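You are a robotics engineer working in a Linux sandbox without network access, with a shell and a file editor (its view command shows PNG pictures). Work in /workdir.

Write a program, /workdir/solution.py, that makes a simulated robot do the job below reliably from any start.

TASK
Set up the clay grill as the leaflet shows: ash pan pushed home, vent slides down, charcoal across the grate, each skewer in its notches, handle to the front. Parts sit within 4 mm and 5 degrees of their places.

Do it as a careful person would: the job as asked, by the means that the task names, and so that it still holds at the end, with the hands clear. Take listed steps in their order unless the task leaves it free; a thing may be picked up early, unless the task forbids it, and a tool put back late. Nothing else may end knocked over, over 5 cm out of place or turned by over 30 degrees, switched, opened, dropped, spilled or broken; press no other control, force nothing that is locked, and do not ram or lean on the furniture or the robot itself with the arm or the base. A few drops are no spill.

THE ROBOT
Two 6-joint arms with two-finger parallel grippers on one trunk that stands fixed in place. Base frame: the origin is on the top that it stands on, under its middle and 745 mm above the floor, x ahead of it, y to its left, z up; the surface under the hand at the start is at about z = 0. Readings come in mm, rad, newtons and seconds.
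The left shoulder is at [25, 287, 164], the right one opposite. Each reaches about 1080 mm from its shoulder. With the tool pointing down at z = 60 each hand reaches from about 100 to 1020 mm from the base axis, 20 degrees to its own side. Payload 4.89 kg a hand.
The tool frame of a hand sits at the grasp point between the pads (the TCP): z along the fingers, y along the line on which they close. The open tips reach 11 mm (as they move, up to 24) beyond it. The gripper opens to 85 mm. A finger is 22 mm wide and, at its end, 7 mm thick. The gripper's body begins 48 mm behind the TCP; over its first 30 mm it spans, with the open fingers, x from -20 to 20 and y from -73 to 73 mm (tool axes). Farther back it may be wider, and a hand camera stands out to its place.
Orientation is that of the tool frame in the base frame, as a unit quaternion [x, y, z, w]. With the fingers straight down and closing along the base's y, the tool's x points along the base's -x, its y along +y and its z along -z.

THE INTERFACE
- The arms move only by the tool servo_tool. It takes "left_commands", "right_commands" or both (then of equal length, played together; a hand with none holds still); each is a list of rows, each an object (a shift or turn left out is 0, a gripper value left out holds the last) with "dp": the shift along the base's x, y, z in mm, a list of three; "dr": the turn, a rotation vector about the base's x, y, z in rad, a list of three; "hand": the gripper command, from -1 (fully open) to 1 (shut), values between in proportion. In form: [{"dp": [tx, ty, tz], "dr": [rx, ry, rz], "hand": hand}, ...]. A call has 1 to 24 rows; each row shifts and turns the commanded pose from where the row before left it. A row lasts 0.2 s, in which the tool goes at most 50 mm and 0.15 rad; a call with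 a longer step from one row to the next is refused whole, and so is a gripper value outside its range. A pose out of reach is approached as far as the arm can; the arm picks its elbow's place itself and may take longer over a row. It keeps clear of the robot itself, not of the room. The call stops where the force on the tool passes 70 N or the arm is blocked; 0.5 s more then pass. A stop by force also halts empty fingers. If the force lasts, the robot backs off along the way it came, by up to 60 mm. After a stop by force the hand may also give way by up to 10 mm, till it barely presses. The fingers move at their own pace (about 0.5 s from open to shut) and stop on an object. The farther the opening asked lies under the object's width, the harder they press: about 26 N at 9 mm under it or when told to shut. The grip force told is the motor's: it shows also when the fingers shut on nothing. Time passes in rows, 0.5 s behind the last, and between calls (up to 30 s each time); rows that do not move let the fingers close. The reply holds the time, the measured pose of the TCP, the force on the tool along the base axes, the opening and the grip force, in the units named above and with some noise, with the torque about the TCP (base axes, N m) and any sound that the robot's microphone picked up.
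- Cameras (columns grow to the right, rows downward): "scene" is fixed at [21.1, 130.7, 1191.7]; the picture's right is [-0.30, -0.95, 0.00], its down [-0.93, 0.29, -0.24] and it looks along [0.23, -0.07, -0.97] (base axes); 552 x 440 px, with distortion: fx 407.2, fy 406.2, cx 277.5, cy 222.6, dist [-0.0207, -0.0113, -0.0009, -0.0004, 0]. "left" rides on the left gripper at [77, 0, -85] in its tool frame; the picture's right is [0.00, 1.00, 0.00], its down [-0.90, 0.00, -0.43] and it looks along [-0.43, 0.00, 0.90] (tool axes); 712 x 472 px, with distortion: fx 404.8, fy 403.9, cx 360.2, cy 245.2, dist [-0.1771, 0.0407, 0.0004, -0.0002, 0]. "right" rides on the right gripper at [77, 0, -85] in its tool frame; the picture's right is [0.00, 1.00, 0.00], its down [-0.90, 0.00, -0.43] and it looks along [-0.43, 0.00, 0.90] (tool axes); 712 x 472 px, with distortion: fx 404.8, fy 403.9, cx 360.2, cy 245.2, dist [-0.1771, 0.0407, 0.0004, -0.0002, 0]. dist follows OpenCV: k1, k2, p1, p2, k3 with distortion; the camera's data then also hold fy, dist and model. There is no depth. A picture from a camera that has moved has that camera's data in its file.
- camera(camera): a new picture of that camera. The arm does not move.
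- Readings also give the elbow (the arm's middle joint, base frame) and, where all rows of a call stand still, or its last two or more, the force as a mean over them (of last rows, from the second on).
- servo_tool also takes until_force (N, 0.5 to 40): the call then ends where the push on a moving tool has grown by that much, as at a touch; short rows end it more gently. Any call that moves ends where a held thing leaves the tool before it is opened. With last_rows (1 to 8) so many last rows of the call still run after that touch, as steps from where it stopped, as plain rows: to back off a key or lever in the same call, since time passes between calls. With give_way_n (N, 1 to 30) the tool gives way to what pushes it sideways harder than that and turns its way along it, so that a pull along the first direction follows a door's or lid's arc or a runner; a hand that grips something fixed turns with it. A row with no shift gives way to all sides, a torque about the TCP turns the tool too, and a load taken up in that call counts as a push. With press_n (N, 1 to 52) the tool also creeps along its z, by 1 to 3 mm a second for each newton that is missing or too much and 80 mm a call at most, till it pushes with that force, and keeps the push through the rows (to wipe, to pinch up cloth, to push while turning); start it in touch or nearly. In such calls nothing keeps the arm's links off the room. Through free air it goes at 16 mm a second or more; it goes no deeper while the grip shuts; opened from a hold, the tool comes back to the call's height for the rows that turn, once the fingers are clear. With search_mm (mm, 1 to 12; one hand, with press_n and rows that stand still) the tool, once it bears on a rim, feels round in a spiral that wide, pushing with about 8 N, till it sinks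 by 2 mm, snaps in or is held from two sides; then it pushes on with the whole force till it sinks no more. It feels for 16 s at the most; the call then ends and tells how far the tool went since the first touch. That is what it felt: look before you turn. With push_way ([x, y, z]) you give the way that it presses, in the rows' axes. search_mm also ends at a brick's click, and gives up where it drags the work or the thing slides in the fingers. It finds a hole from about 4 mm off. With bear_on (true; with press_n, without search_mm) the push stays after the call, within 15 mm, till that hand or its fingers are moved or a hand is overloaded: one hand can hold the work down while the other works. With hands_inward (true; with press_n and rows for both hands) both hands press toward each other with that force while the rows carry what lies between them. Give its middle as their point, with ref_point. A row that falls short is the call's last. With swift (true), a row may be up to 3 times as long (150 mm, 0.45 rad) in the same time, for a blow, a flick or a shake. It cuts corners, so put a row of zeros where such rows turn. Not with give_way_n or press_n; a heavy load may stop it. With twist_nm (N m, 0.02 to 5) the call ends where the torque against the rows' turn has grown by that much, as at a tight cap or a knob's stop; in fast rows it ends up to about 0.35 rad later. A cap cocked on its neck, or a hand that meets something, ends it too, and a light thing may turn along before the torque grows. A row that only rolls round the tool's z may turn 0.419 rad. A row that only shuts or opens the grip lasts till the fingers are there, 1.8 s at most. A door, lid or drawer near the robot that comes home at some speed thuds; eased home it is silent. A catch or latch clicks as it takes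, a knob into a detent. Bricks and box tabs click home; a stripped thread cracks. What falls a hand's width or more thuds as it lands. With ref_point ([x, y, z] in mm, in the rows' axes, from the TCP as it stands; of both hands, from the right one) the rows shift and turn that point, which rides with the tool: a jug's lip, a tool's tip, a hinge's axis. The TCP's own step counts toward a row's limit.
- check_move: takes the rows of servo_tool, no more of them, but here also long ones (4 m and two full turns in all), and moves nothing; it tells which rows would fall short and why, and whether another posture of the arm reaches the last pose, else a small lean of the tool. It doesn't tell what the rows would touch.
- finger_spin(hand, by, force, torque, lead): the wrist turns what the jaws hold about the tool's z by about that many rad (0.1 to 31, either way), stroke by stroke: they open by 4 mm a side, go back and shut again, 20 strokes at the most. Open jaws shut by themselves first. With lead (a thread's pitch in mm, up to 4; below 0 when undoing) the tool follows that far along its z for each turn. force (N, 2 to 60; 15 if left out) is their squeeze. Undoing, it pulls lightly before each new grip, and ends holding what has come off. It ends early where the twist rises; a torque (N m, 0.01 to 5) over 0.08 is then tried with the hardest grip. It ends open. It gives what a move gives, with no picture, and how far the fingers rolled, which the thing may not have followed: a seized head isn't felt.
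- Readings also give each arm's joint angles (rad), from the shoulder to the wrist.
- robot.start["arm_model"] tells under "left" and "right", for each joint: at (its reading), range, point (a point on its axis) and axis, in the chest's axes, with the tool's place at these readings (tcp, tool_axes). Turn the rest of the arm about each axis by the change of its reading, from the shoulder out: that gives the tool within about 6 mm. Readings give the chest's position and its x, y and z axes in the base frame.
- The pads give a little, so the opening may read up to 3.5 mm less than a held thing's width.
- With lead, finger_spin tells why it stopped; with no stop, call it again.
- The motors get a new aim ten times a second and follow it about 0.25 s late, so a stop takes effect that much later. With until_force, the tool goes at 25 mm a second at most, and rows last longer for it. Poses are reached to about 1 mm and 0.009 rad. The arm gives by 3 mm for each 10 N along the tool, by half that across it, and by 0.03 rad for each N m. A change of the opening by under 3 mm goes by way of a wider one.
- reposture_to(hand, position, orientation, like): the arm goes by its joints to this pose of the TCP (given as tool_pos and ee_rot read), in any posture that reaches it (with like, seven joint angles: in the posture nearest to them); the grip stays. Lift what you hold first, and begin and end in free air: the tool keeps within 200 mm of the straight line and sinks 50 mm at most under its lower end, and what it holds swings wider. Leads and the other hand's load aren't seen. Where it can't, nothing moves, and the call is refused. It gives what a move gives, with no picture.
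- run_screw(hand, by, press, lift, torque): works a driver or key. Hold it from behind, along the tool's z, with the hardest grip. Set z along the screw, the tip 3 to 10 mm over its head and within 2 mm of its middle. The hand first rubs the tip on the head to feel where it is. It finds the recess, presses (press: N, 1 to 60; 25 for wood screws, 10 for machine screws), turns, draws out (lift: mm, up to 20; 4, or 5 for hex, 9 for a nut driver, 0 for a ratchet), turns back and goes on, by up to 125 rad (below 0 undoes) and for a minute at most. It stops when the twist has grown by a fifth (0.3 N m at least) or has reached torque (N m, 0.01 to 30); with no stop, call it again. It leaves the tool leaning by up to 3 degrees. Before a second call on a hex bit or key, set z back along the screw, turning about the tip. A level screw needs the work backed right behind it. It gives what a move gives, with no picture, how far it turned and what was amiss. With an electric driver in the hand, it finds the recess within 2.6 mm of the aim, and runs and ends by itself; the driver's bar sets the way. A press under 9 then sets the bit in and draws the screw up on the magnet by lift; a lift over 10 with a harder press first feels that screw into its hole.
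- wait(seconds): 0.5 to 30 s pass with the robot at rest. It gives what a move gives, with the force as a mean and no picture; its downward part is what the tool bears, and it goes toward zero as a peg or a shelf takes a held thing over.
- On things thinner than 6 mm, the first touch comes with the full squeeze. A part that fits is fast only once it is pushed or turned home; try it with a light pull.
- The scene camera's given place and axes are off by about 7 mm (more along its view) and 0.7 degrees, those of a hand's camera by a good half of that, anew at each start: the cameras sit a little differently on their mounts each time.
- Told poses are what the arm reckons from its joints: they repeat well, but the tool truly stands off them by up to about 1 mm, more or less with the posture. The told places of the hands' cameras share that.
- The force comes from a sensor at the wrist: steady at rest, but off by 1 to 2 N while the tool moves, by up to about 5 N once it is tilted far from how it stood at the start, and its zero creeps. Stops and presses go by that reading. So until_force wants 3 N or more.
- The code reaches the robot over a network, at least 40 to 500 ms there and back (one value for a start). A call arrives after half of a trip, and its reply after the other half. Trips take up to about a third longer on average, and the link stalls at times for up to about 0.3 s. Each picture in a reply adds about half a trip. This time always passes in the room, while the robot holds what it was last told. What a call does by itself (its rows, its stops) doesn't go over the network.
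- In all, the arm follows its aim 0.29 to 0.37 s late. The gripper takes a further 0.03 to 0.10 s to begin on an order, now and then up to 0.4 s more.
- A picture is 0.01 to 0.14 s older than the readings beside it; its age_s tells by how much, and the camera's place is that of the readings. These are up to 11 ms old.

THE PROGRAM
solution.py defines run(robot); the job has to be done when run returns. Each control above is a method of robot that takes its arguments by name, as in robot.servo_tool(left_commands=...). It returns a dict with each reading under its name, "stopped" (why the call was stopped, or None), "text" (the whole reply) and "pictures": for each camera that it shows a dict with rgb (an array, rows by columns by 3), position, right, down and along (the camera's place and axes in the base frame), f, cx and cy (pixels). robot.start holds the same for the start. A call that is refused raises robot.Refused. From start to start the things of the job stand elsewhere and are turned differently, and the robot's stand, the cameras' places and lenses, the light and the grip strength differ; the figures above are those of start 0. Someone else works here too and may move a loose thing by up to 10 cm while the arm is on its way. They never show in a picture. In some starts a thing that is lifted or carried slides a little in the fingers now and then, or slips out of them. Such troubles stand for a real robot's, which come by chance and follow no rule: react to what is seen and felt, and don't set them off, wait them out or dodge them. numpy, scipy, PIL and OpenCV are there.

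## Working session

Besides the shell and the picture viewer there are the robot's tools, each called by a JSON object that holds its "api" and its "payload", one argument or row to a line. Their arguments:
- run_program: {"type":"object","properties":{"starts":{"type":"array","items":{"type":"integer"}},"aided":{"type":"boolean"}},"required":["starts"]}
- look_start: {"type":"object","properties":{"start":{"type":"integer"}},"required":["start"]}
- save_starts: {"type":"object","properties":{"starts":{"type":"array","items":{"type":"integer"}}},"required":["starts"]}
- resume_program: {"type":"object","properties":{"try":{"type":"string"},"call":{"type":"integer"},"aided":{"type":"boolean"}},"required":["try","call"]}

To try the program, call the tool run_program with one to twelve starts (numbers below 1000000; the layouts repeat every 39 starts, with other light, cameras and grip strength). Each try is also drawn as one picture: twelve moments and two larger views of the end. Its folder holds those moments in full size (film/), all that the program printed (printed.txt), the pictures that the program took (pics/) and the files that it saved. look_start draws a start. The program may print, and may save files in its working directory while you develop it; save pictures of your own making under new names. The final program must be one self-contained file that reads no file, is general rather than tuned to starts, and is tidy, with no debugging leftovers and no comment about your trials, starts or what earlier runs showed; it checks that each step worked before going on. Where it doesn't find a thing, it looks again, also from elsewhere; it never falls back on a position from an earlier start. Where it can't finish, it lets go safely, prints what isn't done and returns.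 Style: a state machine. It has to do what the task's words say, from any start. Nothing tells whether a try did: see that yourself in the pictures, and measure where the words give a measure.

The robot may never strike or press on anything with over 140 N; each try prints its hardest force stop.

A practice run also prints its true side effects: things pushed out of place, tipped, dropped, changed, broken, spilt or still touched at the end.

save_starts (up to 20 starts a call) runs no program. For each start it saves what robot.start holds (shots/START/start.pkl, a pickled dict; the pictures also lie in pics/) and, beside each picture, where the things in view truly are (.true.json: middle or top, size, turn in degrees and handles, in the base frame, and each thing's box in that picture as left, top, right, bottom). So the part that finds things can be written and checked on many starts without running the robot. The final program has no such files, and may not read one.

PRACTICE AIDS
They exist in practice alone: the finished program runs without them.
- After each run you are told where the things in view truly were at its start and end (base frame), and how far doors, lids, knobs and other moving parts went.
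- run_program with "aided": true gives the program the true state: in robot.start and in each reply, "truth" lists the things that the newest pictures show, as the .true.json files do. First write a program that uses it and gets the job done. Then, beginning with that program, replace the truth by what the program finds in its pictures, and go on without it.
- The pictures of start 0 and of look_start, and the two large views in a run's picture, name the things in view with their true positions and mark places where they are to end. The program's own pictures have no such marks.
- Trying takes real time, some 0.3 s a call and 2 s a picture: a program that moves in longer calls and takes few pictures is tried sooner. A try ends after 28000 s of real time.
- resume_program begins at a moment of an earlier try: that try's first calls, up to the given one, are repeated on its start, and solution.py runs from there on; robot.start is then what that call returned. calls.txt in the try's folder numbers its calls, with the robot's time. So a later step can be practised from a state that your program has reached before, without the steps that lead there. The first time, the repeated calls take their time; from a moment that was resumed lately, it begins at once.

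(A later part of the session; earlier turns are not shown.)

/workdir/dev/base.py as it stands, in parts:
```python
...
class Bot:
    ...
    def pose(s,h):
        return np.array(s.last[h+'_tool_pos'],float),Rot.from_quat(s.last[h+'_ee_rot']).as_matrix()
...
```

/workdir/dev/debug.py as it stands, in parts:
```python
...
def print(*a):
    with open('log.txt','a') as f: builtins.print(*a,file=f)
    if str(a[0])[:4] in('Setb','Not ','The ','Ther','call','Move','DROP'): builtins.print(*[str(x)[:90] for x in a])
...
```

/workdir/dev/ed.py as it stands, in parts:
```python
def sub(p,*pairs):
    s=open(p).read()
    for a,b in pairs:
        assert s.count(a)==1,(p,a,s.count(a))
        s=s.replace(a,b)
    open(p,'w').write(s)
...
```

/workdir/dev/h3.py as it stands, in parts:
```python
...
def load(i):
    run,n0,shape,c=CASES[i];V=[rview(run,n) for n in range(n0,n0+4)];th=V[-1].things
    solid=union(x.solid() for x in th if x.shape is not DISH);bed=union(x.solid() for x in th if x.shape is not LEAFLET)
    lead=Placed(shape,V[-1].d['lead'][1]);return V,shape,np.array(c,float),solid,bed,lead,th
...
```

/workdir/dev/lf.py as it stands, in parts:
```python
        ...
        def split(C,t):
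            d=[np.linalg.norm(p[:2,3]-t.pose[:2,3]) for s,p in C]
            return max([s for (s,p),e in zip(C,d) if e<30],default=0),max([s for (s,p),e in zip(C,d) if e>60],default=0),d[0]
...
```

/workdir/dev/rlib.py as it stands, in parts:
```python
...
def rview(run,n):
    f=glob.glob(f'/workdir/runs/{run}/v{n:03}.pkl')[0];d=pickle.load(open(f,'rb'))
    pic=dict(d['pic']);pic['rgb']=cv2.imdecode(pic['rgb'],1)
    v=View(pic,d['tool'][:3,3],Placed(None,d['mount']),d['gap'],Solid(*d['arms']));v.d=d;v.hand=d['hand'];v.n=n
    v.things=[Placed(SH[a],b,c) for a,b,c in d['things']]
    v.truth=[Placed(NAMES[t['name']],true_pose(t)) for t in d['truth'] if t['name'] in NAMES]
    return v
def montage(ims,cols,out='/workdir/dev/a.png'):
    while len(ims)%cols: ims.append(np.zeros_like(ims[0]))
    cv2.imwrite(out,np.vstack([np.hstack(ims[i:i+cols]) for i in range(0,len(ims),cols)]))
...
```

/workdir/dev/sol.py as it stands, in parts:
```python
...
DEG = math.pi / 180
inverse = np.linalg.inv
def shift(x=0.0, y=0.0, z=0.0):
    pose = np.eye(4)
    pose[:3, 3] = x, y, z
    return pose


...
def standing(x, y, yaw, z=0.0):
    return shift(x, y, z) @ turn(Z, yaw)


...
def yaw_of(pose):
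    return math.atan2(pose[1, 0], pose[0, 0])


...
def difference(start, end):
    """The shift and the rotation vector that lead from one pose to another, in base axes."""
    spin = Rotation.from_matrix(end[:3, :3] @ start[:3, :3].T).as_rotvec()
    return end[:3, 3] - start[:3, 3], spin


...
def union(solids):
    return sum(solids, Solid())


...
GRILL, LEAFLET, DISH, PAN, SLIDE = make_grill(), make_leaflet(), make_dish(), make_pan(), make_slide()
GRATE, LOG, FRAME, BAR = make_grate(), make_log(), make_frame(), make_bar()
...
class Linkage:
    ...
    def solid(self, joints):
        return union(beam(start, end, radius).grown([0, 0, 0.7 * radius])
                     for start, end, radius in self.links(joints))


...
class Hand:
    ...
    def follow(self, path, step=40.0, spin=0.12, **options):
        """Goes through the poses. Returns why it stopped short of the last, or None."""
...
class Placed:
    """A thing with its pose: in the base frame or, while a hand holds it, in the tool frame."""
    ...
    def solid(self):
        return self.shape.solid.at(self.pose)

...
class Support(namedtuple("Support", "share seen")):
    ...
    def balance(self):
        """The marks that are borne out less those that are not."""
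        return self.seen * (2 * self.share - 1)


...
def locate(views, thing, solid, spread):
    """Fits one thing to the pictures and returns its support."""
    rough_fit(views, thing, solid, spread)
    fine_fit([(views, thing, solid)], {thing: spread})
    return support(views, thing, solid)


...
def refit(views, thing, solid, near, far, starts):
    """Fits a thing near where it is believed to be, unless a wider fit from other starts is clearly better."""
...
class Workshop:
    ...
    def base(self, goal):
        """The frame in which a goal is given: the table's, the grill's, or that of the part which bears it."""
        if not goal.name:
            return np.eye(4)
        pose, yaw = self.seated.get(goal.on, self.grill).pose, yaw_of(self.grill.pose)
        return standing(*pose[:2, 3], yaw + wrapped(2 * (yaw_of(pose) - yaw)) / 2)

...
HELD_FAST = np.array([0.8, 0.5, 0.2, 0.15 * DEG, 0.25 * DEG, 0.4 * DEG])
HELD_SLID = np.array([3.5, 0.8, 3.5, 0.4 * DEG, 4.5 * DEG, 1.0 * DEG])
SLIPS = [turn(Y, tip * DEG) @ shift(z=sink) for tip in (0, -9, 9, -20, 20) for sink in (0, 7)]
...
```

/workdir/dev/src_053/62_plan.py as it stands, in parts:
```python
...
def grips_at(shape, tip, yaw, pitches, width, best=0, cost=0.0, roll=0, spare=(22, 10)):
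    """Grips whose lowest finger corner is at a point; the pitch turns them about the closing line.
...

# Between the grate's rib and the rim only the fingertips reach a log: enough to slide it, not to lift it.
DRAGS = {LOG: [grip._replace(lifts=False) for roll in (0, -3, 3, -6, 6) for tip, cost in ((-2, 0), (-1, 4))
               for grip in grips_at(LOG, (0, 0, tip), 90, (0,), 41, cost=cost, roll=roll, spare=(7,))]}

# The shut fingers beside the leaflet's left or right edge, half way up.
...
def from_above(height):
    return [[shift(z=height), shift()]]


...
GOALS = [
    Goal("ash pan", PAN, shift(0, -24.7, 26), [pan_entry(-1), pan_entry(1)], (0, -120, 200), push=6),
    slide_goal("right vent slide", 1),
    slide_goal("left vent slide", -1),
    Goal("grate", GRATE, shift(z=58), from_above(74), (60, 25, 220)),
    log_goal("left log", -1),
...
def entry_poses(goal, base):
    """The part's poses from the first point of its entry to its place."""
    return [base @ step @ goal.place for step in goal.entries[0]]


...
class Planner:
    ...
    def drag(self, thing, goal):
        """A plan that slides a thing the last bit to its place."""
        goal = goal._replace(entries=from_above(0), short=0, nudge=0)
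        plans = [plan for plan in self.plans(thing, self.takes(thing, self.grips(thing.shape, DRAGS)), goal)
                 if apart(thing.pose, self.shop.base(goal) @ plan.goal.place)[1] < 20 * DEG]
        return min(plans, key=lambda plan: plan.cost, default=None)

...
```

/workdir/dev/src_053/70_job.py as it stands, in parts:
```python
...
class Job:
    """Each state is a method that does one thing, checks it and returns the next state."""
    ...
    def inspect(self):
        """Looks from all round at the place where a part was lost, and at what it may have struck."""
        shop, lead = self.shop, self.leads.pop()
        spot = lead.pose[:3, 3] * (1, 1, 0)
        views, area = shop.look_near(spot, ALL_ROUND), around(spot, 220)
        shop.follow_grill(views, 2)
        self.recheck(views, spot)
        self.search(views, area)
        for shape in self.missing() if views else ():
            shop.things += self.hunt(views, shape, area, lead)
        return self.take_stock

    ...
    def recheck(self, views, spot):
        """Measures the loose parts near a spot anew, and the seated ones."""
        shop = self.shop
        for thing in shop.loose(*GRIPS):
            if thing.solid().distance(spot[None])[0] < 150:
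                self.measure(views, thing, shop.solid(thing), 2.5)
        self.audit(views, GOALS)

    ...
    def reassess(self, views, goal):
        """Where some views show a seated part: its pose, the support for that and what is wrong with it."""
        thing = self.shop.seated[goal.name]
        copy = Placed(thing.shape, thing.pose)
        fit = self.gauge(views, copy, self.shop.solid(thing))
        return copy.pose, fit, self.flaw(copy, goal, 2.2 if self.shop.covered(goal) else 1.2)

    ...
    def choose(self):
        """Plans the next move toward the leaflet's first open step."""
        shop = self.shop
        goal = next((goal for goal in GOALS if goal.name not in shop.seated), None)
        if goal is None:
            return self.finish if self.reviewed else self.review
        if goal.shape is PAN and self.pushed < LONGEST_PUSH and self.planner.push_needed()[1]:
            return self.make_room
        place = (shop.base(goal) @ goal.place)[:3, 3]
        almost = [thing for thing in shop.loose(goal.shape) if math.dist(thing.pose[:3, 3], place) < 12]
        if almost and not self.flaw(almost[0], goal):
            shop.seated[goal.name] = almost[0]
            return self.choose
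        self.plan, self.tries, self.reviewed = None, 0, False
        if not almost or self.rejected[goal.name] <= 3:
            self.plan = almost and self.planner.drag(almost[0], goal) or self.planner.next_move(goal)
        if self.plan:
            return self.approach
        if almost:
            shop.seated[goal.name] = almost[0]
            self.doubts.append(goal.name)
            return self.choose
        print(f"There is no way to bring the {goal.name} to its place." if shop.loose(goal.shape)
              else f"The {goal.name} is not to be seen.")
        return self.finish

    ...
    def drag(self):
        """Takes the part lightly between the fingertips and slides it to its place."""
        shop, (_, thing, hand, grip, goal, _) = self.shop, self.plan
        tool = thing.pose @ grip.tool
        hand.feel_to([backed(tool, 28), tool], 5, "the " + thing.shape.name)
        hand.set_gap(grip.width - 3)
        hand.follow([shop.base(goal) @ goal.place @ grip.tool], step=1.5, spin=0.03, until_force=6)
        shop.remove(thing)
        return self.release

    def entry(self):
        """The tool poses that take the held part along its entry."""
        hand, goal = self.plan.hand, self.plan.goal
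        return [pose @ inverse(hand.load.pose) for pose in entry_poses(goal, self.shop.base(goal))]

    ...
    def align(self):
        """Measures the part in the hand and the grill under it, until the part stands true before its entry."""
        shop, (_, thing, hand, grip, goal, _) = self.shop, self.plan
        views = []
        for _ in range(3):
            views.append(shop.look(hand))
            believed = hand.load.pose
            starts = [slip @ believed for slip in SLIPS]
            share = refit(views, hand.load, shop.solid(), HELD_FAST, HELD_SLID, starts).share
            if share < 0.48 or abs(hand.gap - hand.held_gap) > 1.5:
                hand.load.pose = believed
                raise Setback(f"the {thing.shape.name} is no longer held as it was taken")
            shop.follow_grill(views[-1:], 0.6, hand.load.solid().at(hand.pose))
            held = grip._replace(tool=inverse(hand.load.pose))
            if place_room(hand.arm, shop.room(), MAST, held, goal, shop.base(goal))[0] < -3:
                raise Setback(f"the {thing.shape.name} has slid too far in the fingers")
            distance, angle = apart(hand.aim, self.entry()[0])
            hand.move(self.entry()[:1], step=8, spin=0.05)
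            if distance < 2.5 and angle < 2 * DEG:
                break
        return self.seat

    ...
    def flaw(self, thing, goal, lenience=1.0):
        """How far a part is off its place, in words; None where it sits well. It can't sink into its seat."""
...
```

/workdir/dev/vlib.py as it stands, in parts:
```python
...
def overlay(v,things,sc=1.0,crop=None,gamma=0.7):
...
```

```bash
cd /workdir/dev; cat > hx.py <<'E'
import re,glob,pickle,numpy as np,collections
D=collections.defaultdict(list)
for f in sorted(glob.glob('../runs/04[6]_*/log.txt')+glob.glob('../runs/05[013]_*/log.txt')):
    for l in open(f):
        m=re.match(r'\s+fit v\[(\d+)\] (.*) held s=.* d=\[(.*?)\] r=\[(.*?)\] vs truth \[(.*?)\]',l)
        if not m: continue
        n=int(m[1]);d,r,e=(np.array(m[k].split(),float) for k in(3,4,5))
        if abs(r[1])>2.2 or np.abs(e).max()>25: continue
        v=pickle.load(open(f.replace('log.txt',f'v{n:03}.pkl'),'rb'))
        D[m[2]].append((d[0],e@v['tool'][:3,0]))
for k,a in D.items():
    a=np.array(a);a[:,1]-=np.median(a[:,1]);print(k,len(a),'std d',a[:,0].std().round(2),'err after',a[:,1].std().round(2),'err before',(a[:,1]-a[:,0]).std().round(2),'max after',np.abs(a[:,1]).max().round(1),'max before',np.abs(a[:,1]-a[:,0]).max().round(1))
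E
OMP_NUM_THREADS=1 python3 hx.py; sed -n 225,296p src/50_vision.py
```

```text
ash pan 41 std d 0.41 err after 0.63 err before 0.55 max after 2.4 max before 1.8
vent slide 127 std d 0.52 err after 0.74 err before 0.83 max after 2.8 max before 2.7
grate 46 std d 0.61 err after 0.4 err before 0.7 max after 1.1 max before 1.7
log 134 std d 0.88 err after 0.86 err before 0.78 max after 2.6 max before 2.4
rim frame 43 std d 0.78 err after 0.86 err before 0.73 max after 3.5 max before 2.2
notched bar 105 std d 0.47 err after 0.43 err before 0.64 max after 1.3 max before 1.7
dumpling skewer 47 std d 0.51 err after 0.61 err before 0.79 max after 2.1 max before 2.8
leek skewer 42 std d 0.56 err after 0.57 err before 0.7 max after 1.3 max before 1.8
meatball skewer 47 std d 0.63 err after 0.67 err before 0.73 max after 2.2 max before 2.1
    return [trace for trace in found if trace.weights.sum() > 0.5]


def rough_fit(views, thing, solid, spread):
    """Moves a thing to where most of its edges are met, by a narrowing random search."""
    found = traces(views, thing, solid, spread)
    if not found:
        return
    random = np.random.default_rng(0)
    total = sum(trace.weights.sum() for trace in found)
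    swing = max(trace.reach for trace in found) - 5
    best, scale = np.zeros((1, 6)), 1.1
    while True:
        steps = np.r_[best, best[random.integers(len(best), size=900)] + scale * random.normal(size=(900, 6))]
        steps *= spread > 0
        blur = max(0.7, 0.11 * scale * swing)
        score = sum(trace.scores(trace.slopes[thing] @ (steps * spread).T, blur) for trace in found)
        best = steps[np.argsort(0.004 * (steps ** 2).sum(1) - score / total)[:25]]
        if scale * swing < 1.5:
            break
        scale *= 0.45
    thing.correct(best[0] * spread)


def fine_fit(sights, spreads, widths=(1.6, 1.0)):
    """Adjusts poses and camera mounts, each within its spread, till the edges match."""
    items = list(spreads)
    spread = np.concatenate([spreads[item] for item in items])
    done = np.zeros(len(spread))
    for width in widths:
        found = [trace for sight in sights for trace in traces(*sight, reach=2 + 2 * width)]
        slopes = [np.hstack([trace.slopes.get(item, np.zeros((len(trace.weights), 6))) for item in items])
                  * spread for trace in found]
        step = np.zeros(len(spread))
        for _ in range(5):
            stiffness, push = np.eye(len(spread)), -(done + step)
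            for trace, slope in zip(found, slopes):
                misses, trust = trace.nearest(slope @ step, width)
                weighted = slope.T * trust * trace.weights
                stiffness, push = stiffness + weighted @ slope, push + weighted @ misses
            step += np.linalg.solve(stiffness, push)
        done += step
        for item, part in zip(items, (step * spread).reshape(-1, 6)):
            item.correct(part)


SURE = 0.7


class Support(namedtuple("Support", "share seen")):
    """The share of a thing's edge marks that the pictures bear out, and how many of them are in view."""

    def balance(self):
        """The marks that are borne out less those that are not."""
        return self.seen * (2 * self.share - 1)


def support(views, thing, solid):
    """Marks that run one way can't show a shift along it, so the way that is least borne out counts most."""
    met, shown = np.zeros((2, 3, 3))
    for trace in traces(views, thing, solid):
        _, trust = trace.nearest(np.zeros(len(trace.weights)), 1.3)
        ways, trust = unit(trace.slopes[thing][:, :3]), (trust / 0.6).clip(0, 1)
        weights = trace.weights * trace.light
        met += ways.T * weights * trust @ ways
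        shown += ways.T * weights @ ways
    share = met.trace() / (shown.trace() + 3)
    weakest = eigh(met + 2 * share * np.eye(3), shown + 2 * np.eye(3), eigvals_only=True)[0]
    return Support(0.3 * share + 0.7 * weakest, shown.trace())


def spread_of(sideways, spin, rise=0.0, tilt=0.0):
```

```bash
cd /workdir/dev; cat > fr.py <<'E'
from rlib import *
v=rview('053_start132',52);t=[t for t in v.things if t.held][0];solid=union(o.solid() for o in v.things if not o.held and o.shape is not DISH)
P=t.pose.copy()
for sx in (0.8,0.5,0.4,0.3,0.2,0.1):
    t.pose=P.copy();H=HELD_FAST.copy();H[0]=sx;s=refit([v],t,solid,H,HELD_SLID,[sl@P for sl in SLIPS]);print(sx,np.round(s,2),difference(P,t.pose)[0])
E
OMP_NUM_THREADS=1 python3 fr.py
```

```text
0.8 [ 0.85 87.66] [-3.3  -0.38 -1.86]
0.5 [ 0.85 87.66] [-3.3  -0.38 -1.86]
0.4 [ 0.85 87.66] [-3.3  -0.38 -1.86]
0.3 [ 0.85 87.66] [-3.3  -0.38 -1.86]
0.2 [ 0.85 87.66] [-3.3  -0.38 -1.86]
0.1 [ 0.85 87.66] [-3.3  -0.38 -1.86]
```

```bash
cd /workdir/dev; cat > fr.py <<'E'
from rlib import *
v=rview('053_start132',52);t=[t for t in v.things if t.held][0];solid=union(o.solid() for o in v.things if not o.held and o.shape is not DISH)
P=t.pose.copy()
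for sx in (0.8,0.2):
    t.pose=P.copy();H=HELD_FAST.copy();H[0]=sx;s=locate([v],t,solid,H);print(sx,np.round(s,2),s.balance(),difference(P,t.pose)[0],difference(P,t.pose)[1]/DEG)
a=overlay(v,[t],1.6)
t.pose=P.copy();s=refit([v],t,solid,H,HELD_SLID,[sl@P for sl in SLIPS]);print(np.round(s,2),s.balance(),difference(P,t.pose)[0],difference(P,t.pose)[1]/DEG)
montage([a,overlay(v,[t],1.6)],1)
E
OMP_NUM_THREADS=1 python3 fr.py
```

```text
0.8 [ 0.65 90.12] 27.042204110241272 [ 0.37 -0.33 -0.96] [ 0.17 -0.13  0.11]
0.2 [ 0.65 89.22] 27.154834071074532 [ 0.36 -0.34 -1.05] [0.18 0.04 0.11]
[ 0.85 87.66] 60.54799244369964 [-3.3  -0.38 -1.86] [0.37 0.19 0.09]
```

View /workdir/dev/a.png

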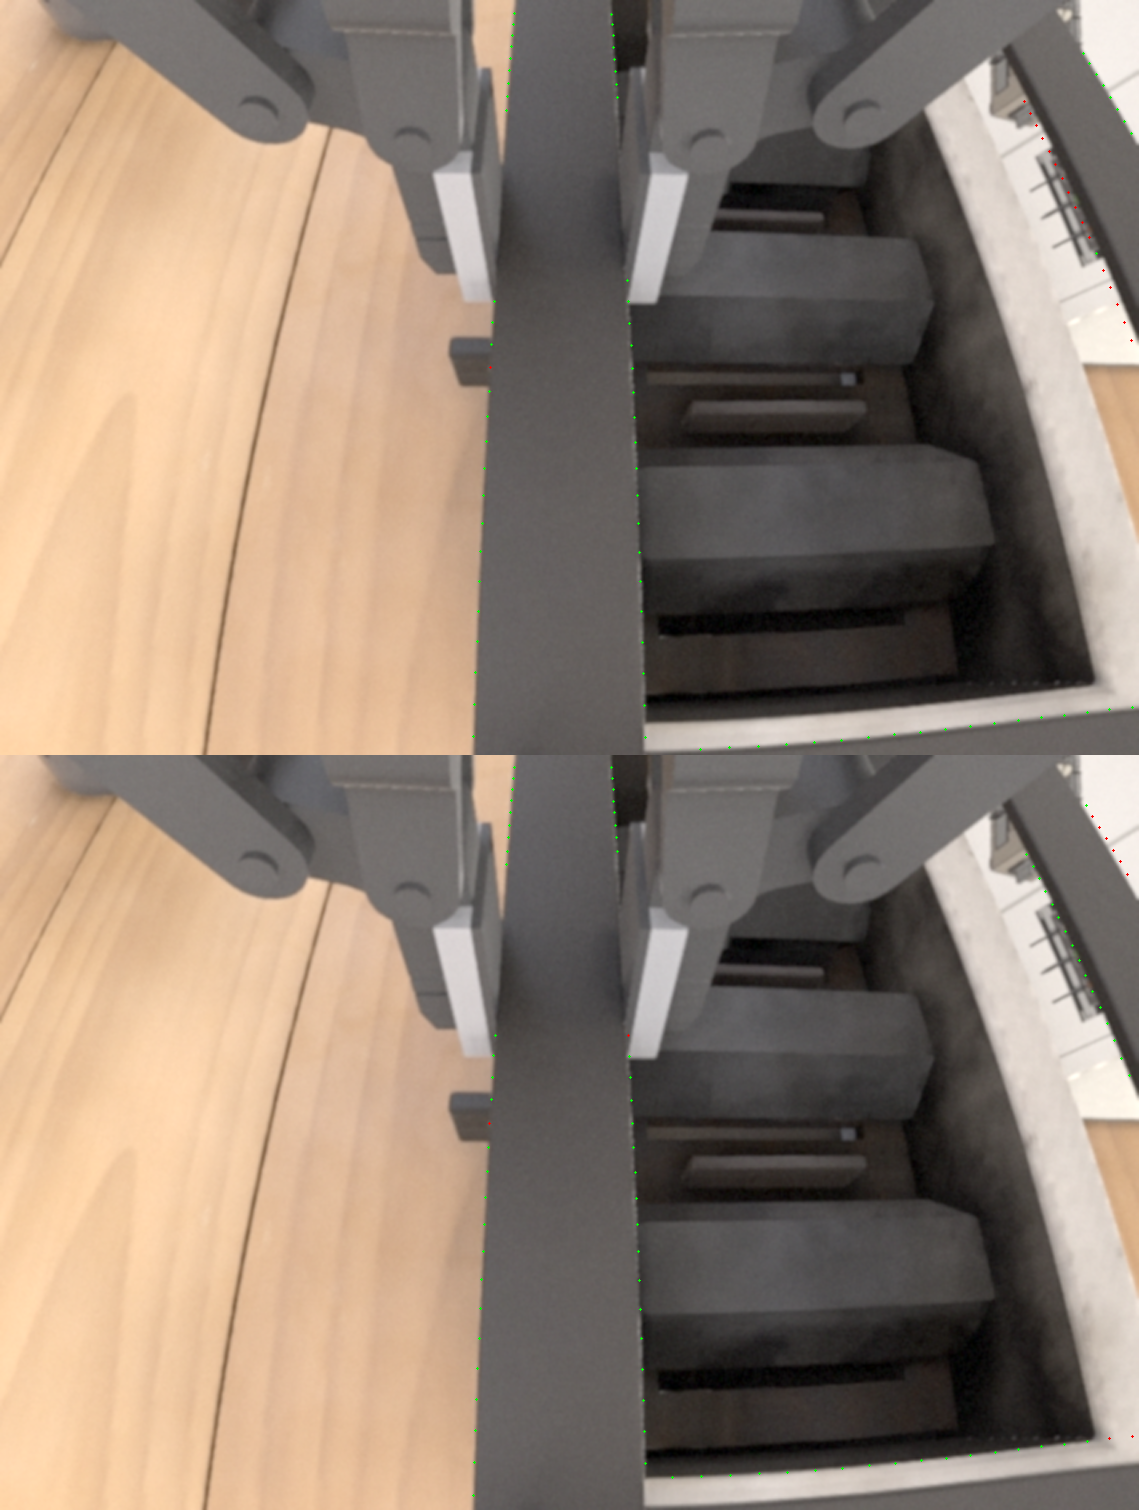

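```bash
cd /workdir/dev; cat > /tmp/e.py <<'E'
import sys;sys.path.insert(0,'/workdir/dev')
from ed import *
sub('src/62_plan.py',
('''# Between the grate's rib and the rim only the fingertips reach a log: enough to slide it, not to lift it.
DRAGS = {LOG: [grip._replace(lifts=False) for roll in (0, -3, 3, -6, 6) for tip, cost in ((-2, 0), (-1, 4))
               for grip in grips_at(LOG, (0, 0, tip), 90, (0,), 41, cost=cost, roll=roll, spare=(7,))]}
''','''# In the grill only the fingertips reach a log or the rim frame: enough to slide it, not to lift it.
DRAGS = {
    LOG: [grip._replace(lifts=False) for roll in (0, -3, 3, -6, 6) for tip, cost in ((-2, 0), (-1, 4))
          for grip in grips_at(LOG, (0, 0, tip), 90, (0,), 41, cost=cost, roll=roll, spare=(7,))],
    FRAME: [grip._replace(lifts=False) for x, yaw, tip in itertools.product((0, -45, 45), (0, 180), (6, 8, 10))
            for grip in grips_at(FRAME, (x, -60.5, tip), yaw, (0,), 22, cost=tip + abs(x) / 20, spare=(14,))],
}
'''),
('''        """A plan that slides a thing the last bit to its place."""
        goal = goal._replace(entries=from_above(0), short=0, nudge=0)
''','''        """A plan that slides a thing the last bit to its place or, where it lies on an edge, to just over it."""
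        own, height = inverse(self.shop.base(goal)) @ thing.pose, goal.place[2, 3]
        over = own @ inverse(standing(*own[:2, 3], yaw_of(own), height)) if own[2, 3] > height + 3.5 else shift()
        goal = goal._replace(entries=[[over, over]], short=0, nudge=0)
'''))
sub('src/70_job.py',
('hand.follow([shop.base(goal) @ goal.place @ grip.tool], step=1.5','hand.follow([entry_poses(goal, shop.base(goal))[-1] @ grip.tool], step=1.5'),
('math.dist(thing.pose[:3, 3], place) < 12]','math.dist(thing.pose[:3, 3], place) < 20]'),
('''        """Measures the part in the hand and the grill under it, until the part stands true before its entry."""
        shop, (_, thing, hand, grip, goal, _) = self.shop, self.plan
        views = []
''','''        """Measures the part in the hand and the grill under it, until the part stands true before its entry.

        Of the rim frame the camera sees little but the long sides, which can't show a shift along them.
        """
        shop, (_, thing, hand, grip, goal, _) = self.shop, self.plan
        views, shown = [], (0.1 if thing.shape is FRAME else 1, 1, 1, 1, 1, 1)
'''),
('HELD_FAST, HELD_SLID, starts','HELD_FAST * shown, HELD_SLID * shown, starts'),
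('''        self.recheck(views, spot)
        self.reviewed = True
''','''        self.recheck(views, spot)
        self.doubts = [goal.name for goal in GOALS if goal.name in self.doubts
                       and self.flaw(Placed(goal.shape, self.reassess(views, goal)[0]), goal)]
        self.reviewed = True
'''))
E
python3 /tmp/e.py; cat > misplace3.py <<'E'


del GOALS[8:]
del GOALS[:7]
_offs=[shift(7.5),shift(y=6),shift(-6,-5),standing(0,0,4*DEG),shift(y=-7),standing(-10,3,-3*DEG),shift(-5),standing(3,5,2.5*DEG)]
_entry=Job.entry
def _entry2(job):
    g=job.plan.goal;e=_entry(job)
    if g.name and not job.rejected[g.name]:
        k=int(job.robot.start['left_tool_pos'][0]*10+job.robot.start['right_tool_pos'][1]*10)%len(_offs)
        print('offset',k)
        B=job.shop.base(g);return [shift(z=2)@B@_offs[k]@inverse(B)@p for p in e]
    return e
Job.entry=_entry2
GOALS[0]=GOALS[0]._replace(short=GOALS[0].short+1.5)
E
./build.sh dev/debug.py dev/misplace3.py; cat > fr.py <<'E'
from rlib import *
v=rview('053_start132',52);t=[t for t in v.things if t.held][0];solid=union(o.solid() for o in v.things if not o.held and o.shape is not DISH)
P=t.pose.copy();k=(0.1,1,1,1,1,1)
s=refit([v],t,solid,HELD_FAST*k,HELD_SLID*k,[sl@P for sl in SLIPS]);print(np.round(s,2),s.balance(),difference(P,t.pose)[0],difference(P,t.pose)[1]/DEG)
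print(len(DRAGS[FRAME]))
for run,n in (('050_start103',0),):pass
import re,glob
for f in sorted(glob.glob('../runs/05[013]_*/log.txt')):
    for l in open(f):
        m=re.match(r'\s+fit v\[(\d+)\] rim frame held s=(\S+) .* d=\[(.*?)\] r=\[(.*?)\] vs truth \[(.*?)\]',l)
        if not m: continue
        d,r=(np.array(m[k].split(),float) for k in(3,4))
        if abs(r[1])<2 and abs(d[0])<0.9: continue
        v=rview(f.split('/')[2],int(m[1]));t=[t for t in v.things if t.held][0];solid=union(o.solid() for o in v.things if not o.held and o.shape is not DISH)
        P=t.pose.copy();s=refit([v],t,solid,HELD_FAST*k,HELD_SLID*k,[sl@P for sl in SLIPS]);print(f.split('/')[2],m[2],d,r,'->',np.round(s.share,2),difference(P,t.pose)[0].round(1),(difference(P,t.pose)[1]/DEG).round(1))
E
OMP_NUM_THREADS=1 python3 fr.py
```

```text
[ 0.84 83.94] 56.48880266097237 [ 0.24 -0.4  -1.87] [0.44 0.16 0.1 ]
36
050_start112 0.91 [1.1 0.3 0.3] [ 0.   0.8 -0.2] -> 0.92 [0.7 0.3 0.3] [ 0.1  0.8 -0.2]
051_start114 0.97 [0.5 0.1 4.4] [-0.   4.1  0.2] -> 0.96 [1.1 0.1 4.4] [-0.   4.1  0.2]
051_start119 0.97 [-1.   0.1  0.2] [0.1 0.3 0. ] -> 0.99 [-0.9  0.1  0.8] [-0.1  0.8  0. ]
051_start125 0.99 [1.5 0.1 5.8] [ 0.4  3.5 -0.1] -> 0.99 [1.5 0.1 5.9] [ 0.4  3.5 -0.1]
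053_start126 0.97 [-1.6  0.6  0.2] [-1.   0.9 -0.1] -> 0.96 [ 0.6  0.4 -0.3] [-0.5  0.6 -0.1]
053_start128 0.86 [-2.3  0.3  5.9] [-1.6  3.7 -0.2] -> 0.8 [0.4 0.3 5.6] [-1.6  3.6 -0.2]
053_start132 0.85 [-3.3 -0.4 -1.9] [0.4 0.2 0.1] -> 0.84 [ 0.2 -0.4 -1.9] [0.4 0.2 0.1]
053_start134 0.98 [ 0.2 -0.1  5. ] [0.8 4.2 0.1] -> 0.87 [ 0.9 -0.   5.1] [0.6 4.3 0.1]
053_start137 0.99 [-0.9  0.5  0.5] [-1.   1.  -0.1] -> 0.99 [0.1 0.5 0.5] [-0.9  1.1 -0. ]
```

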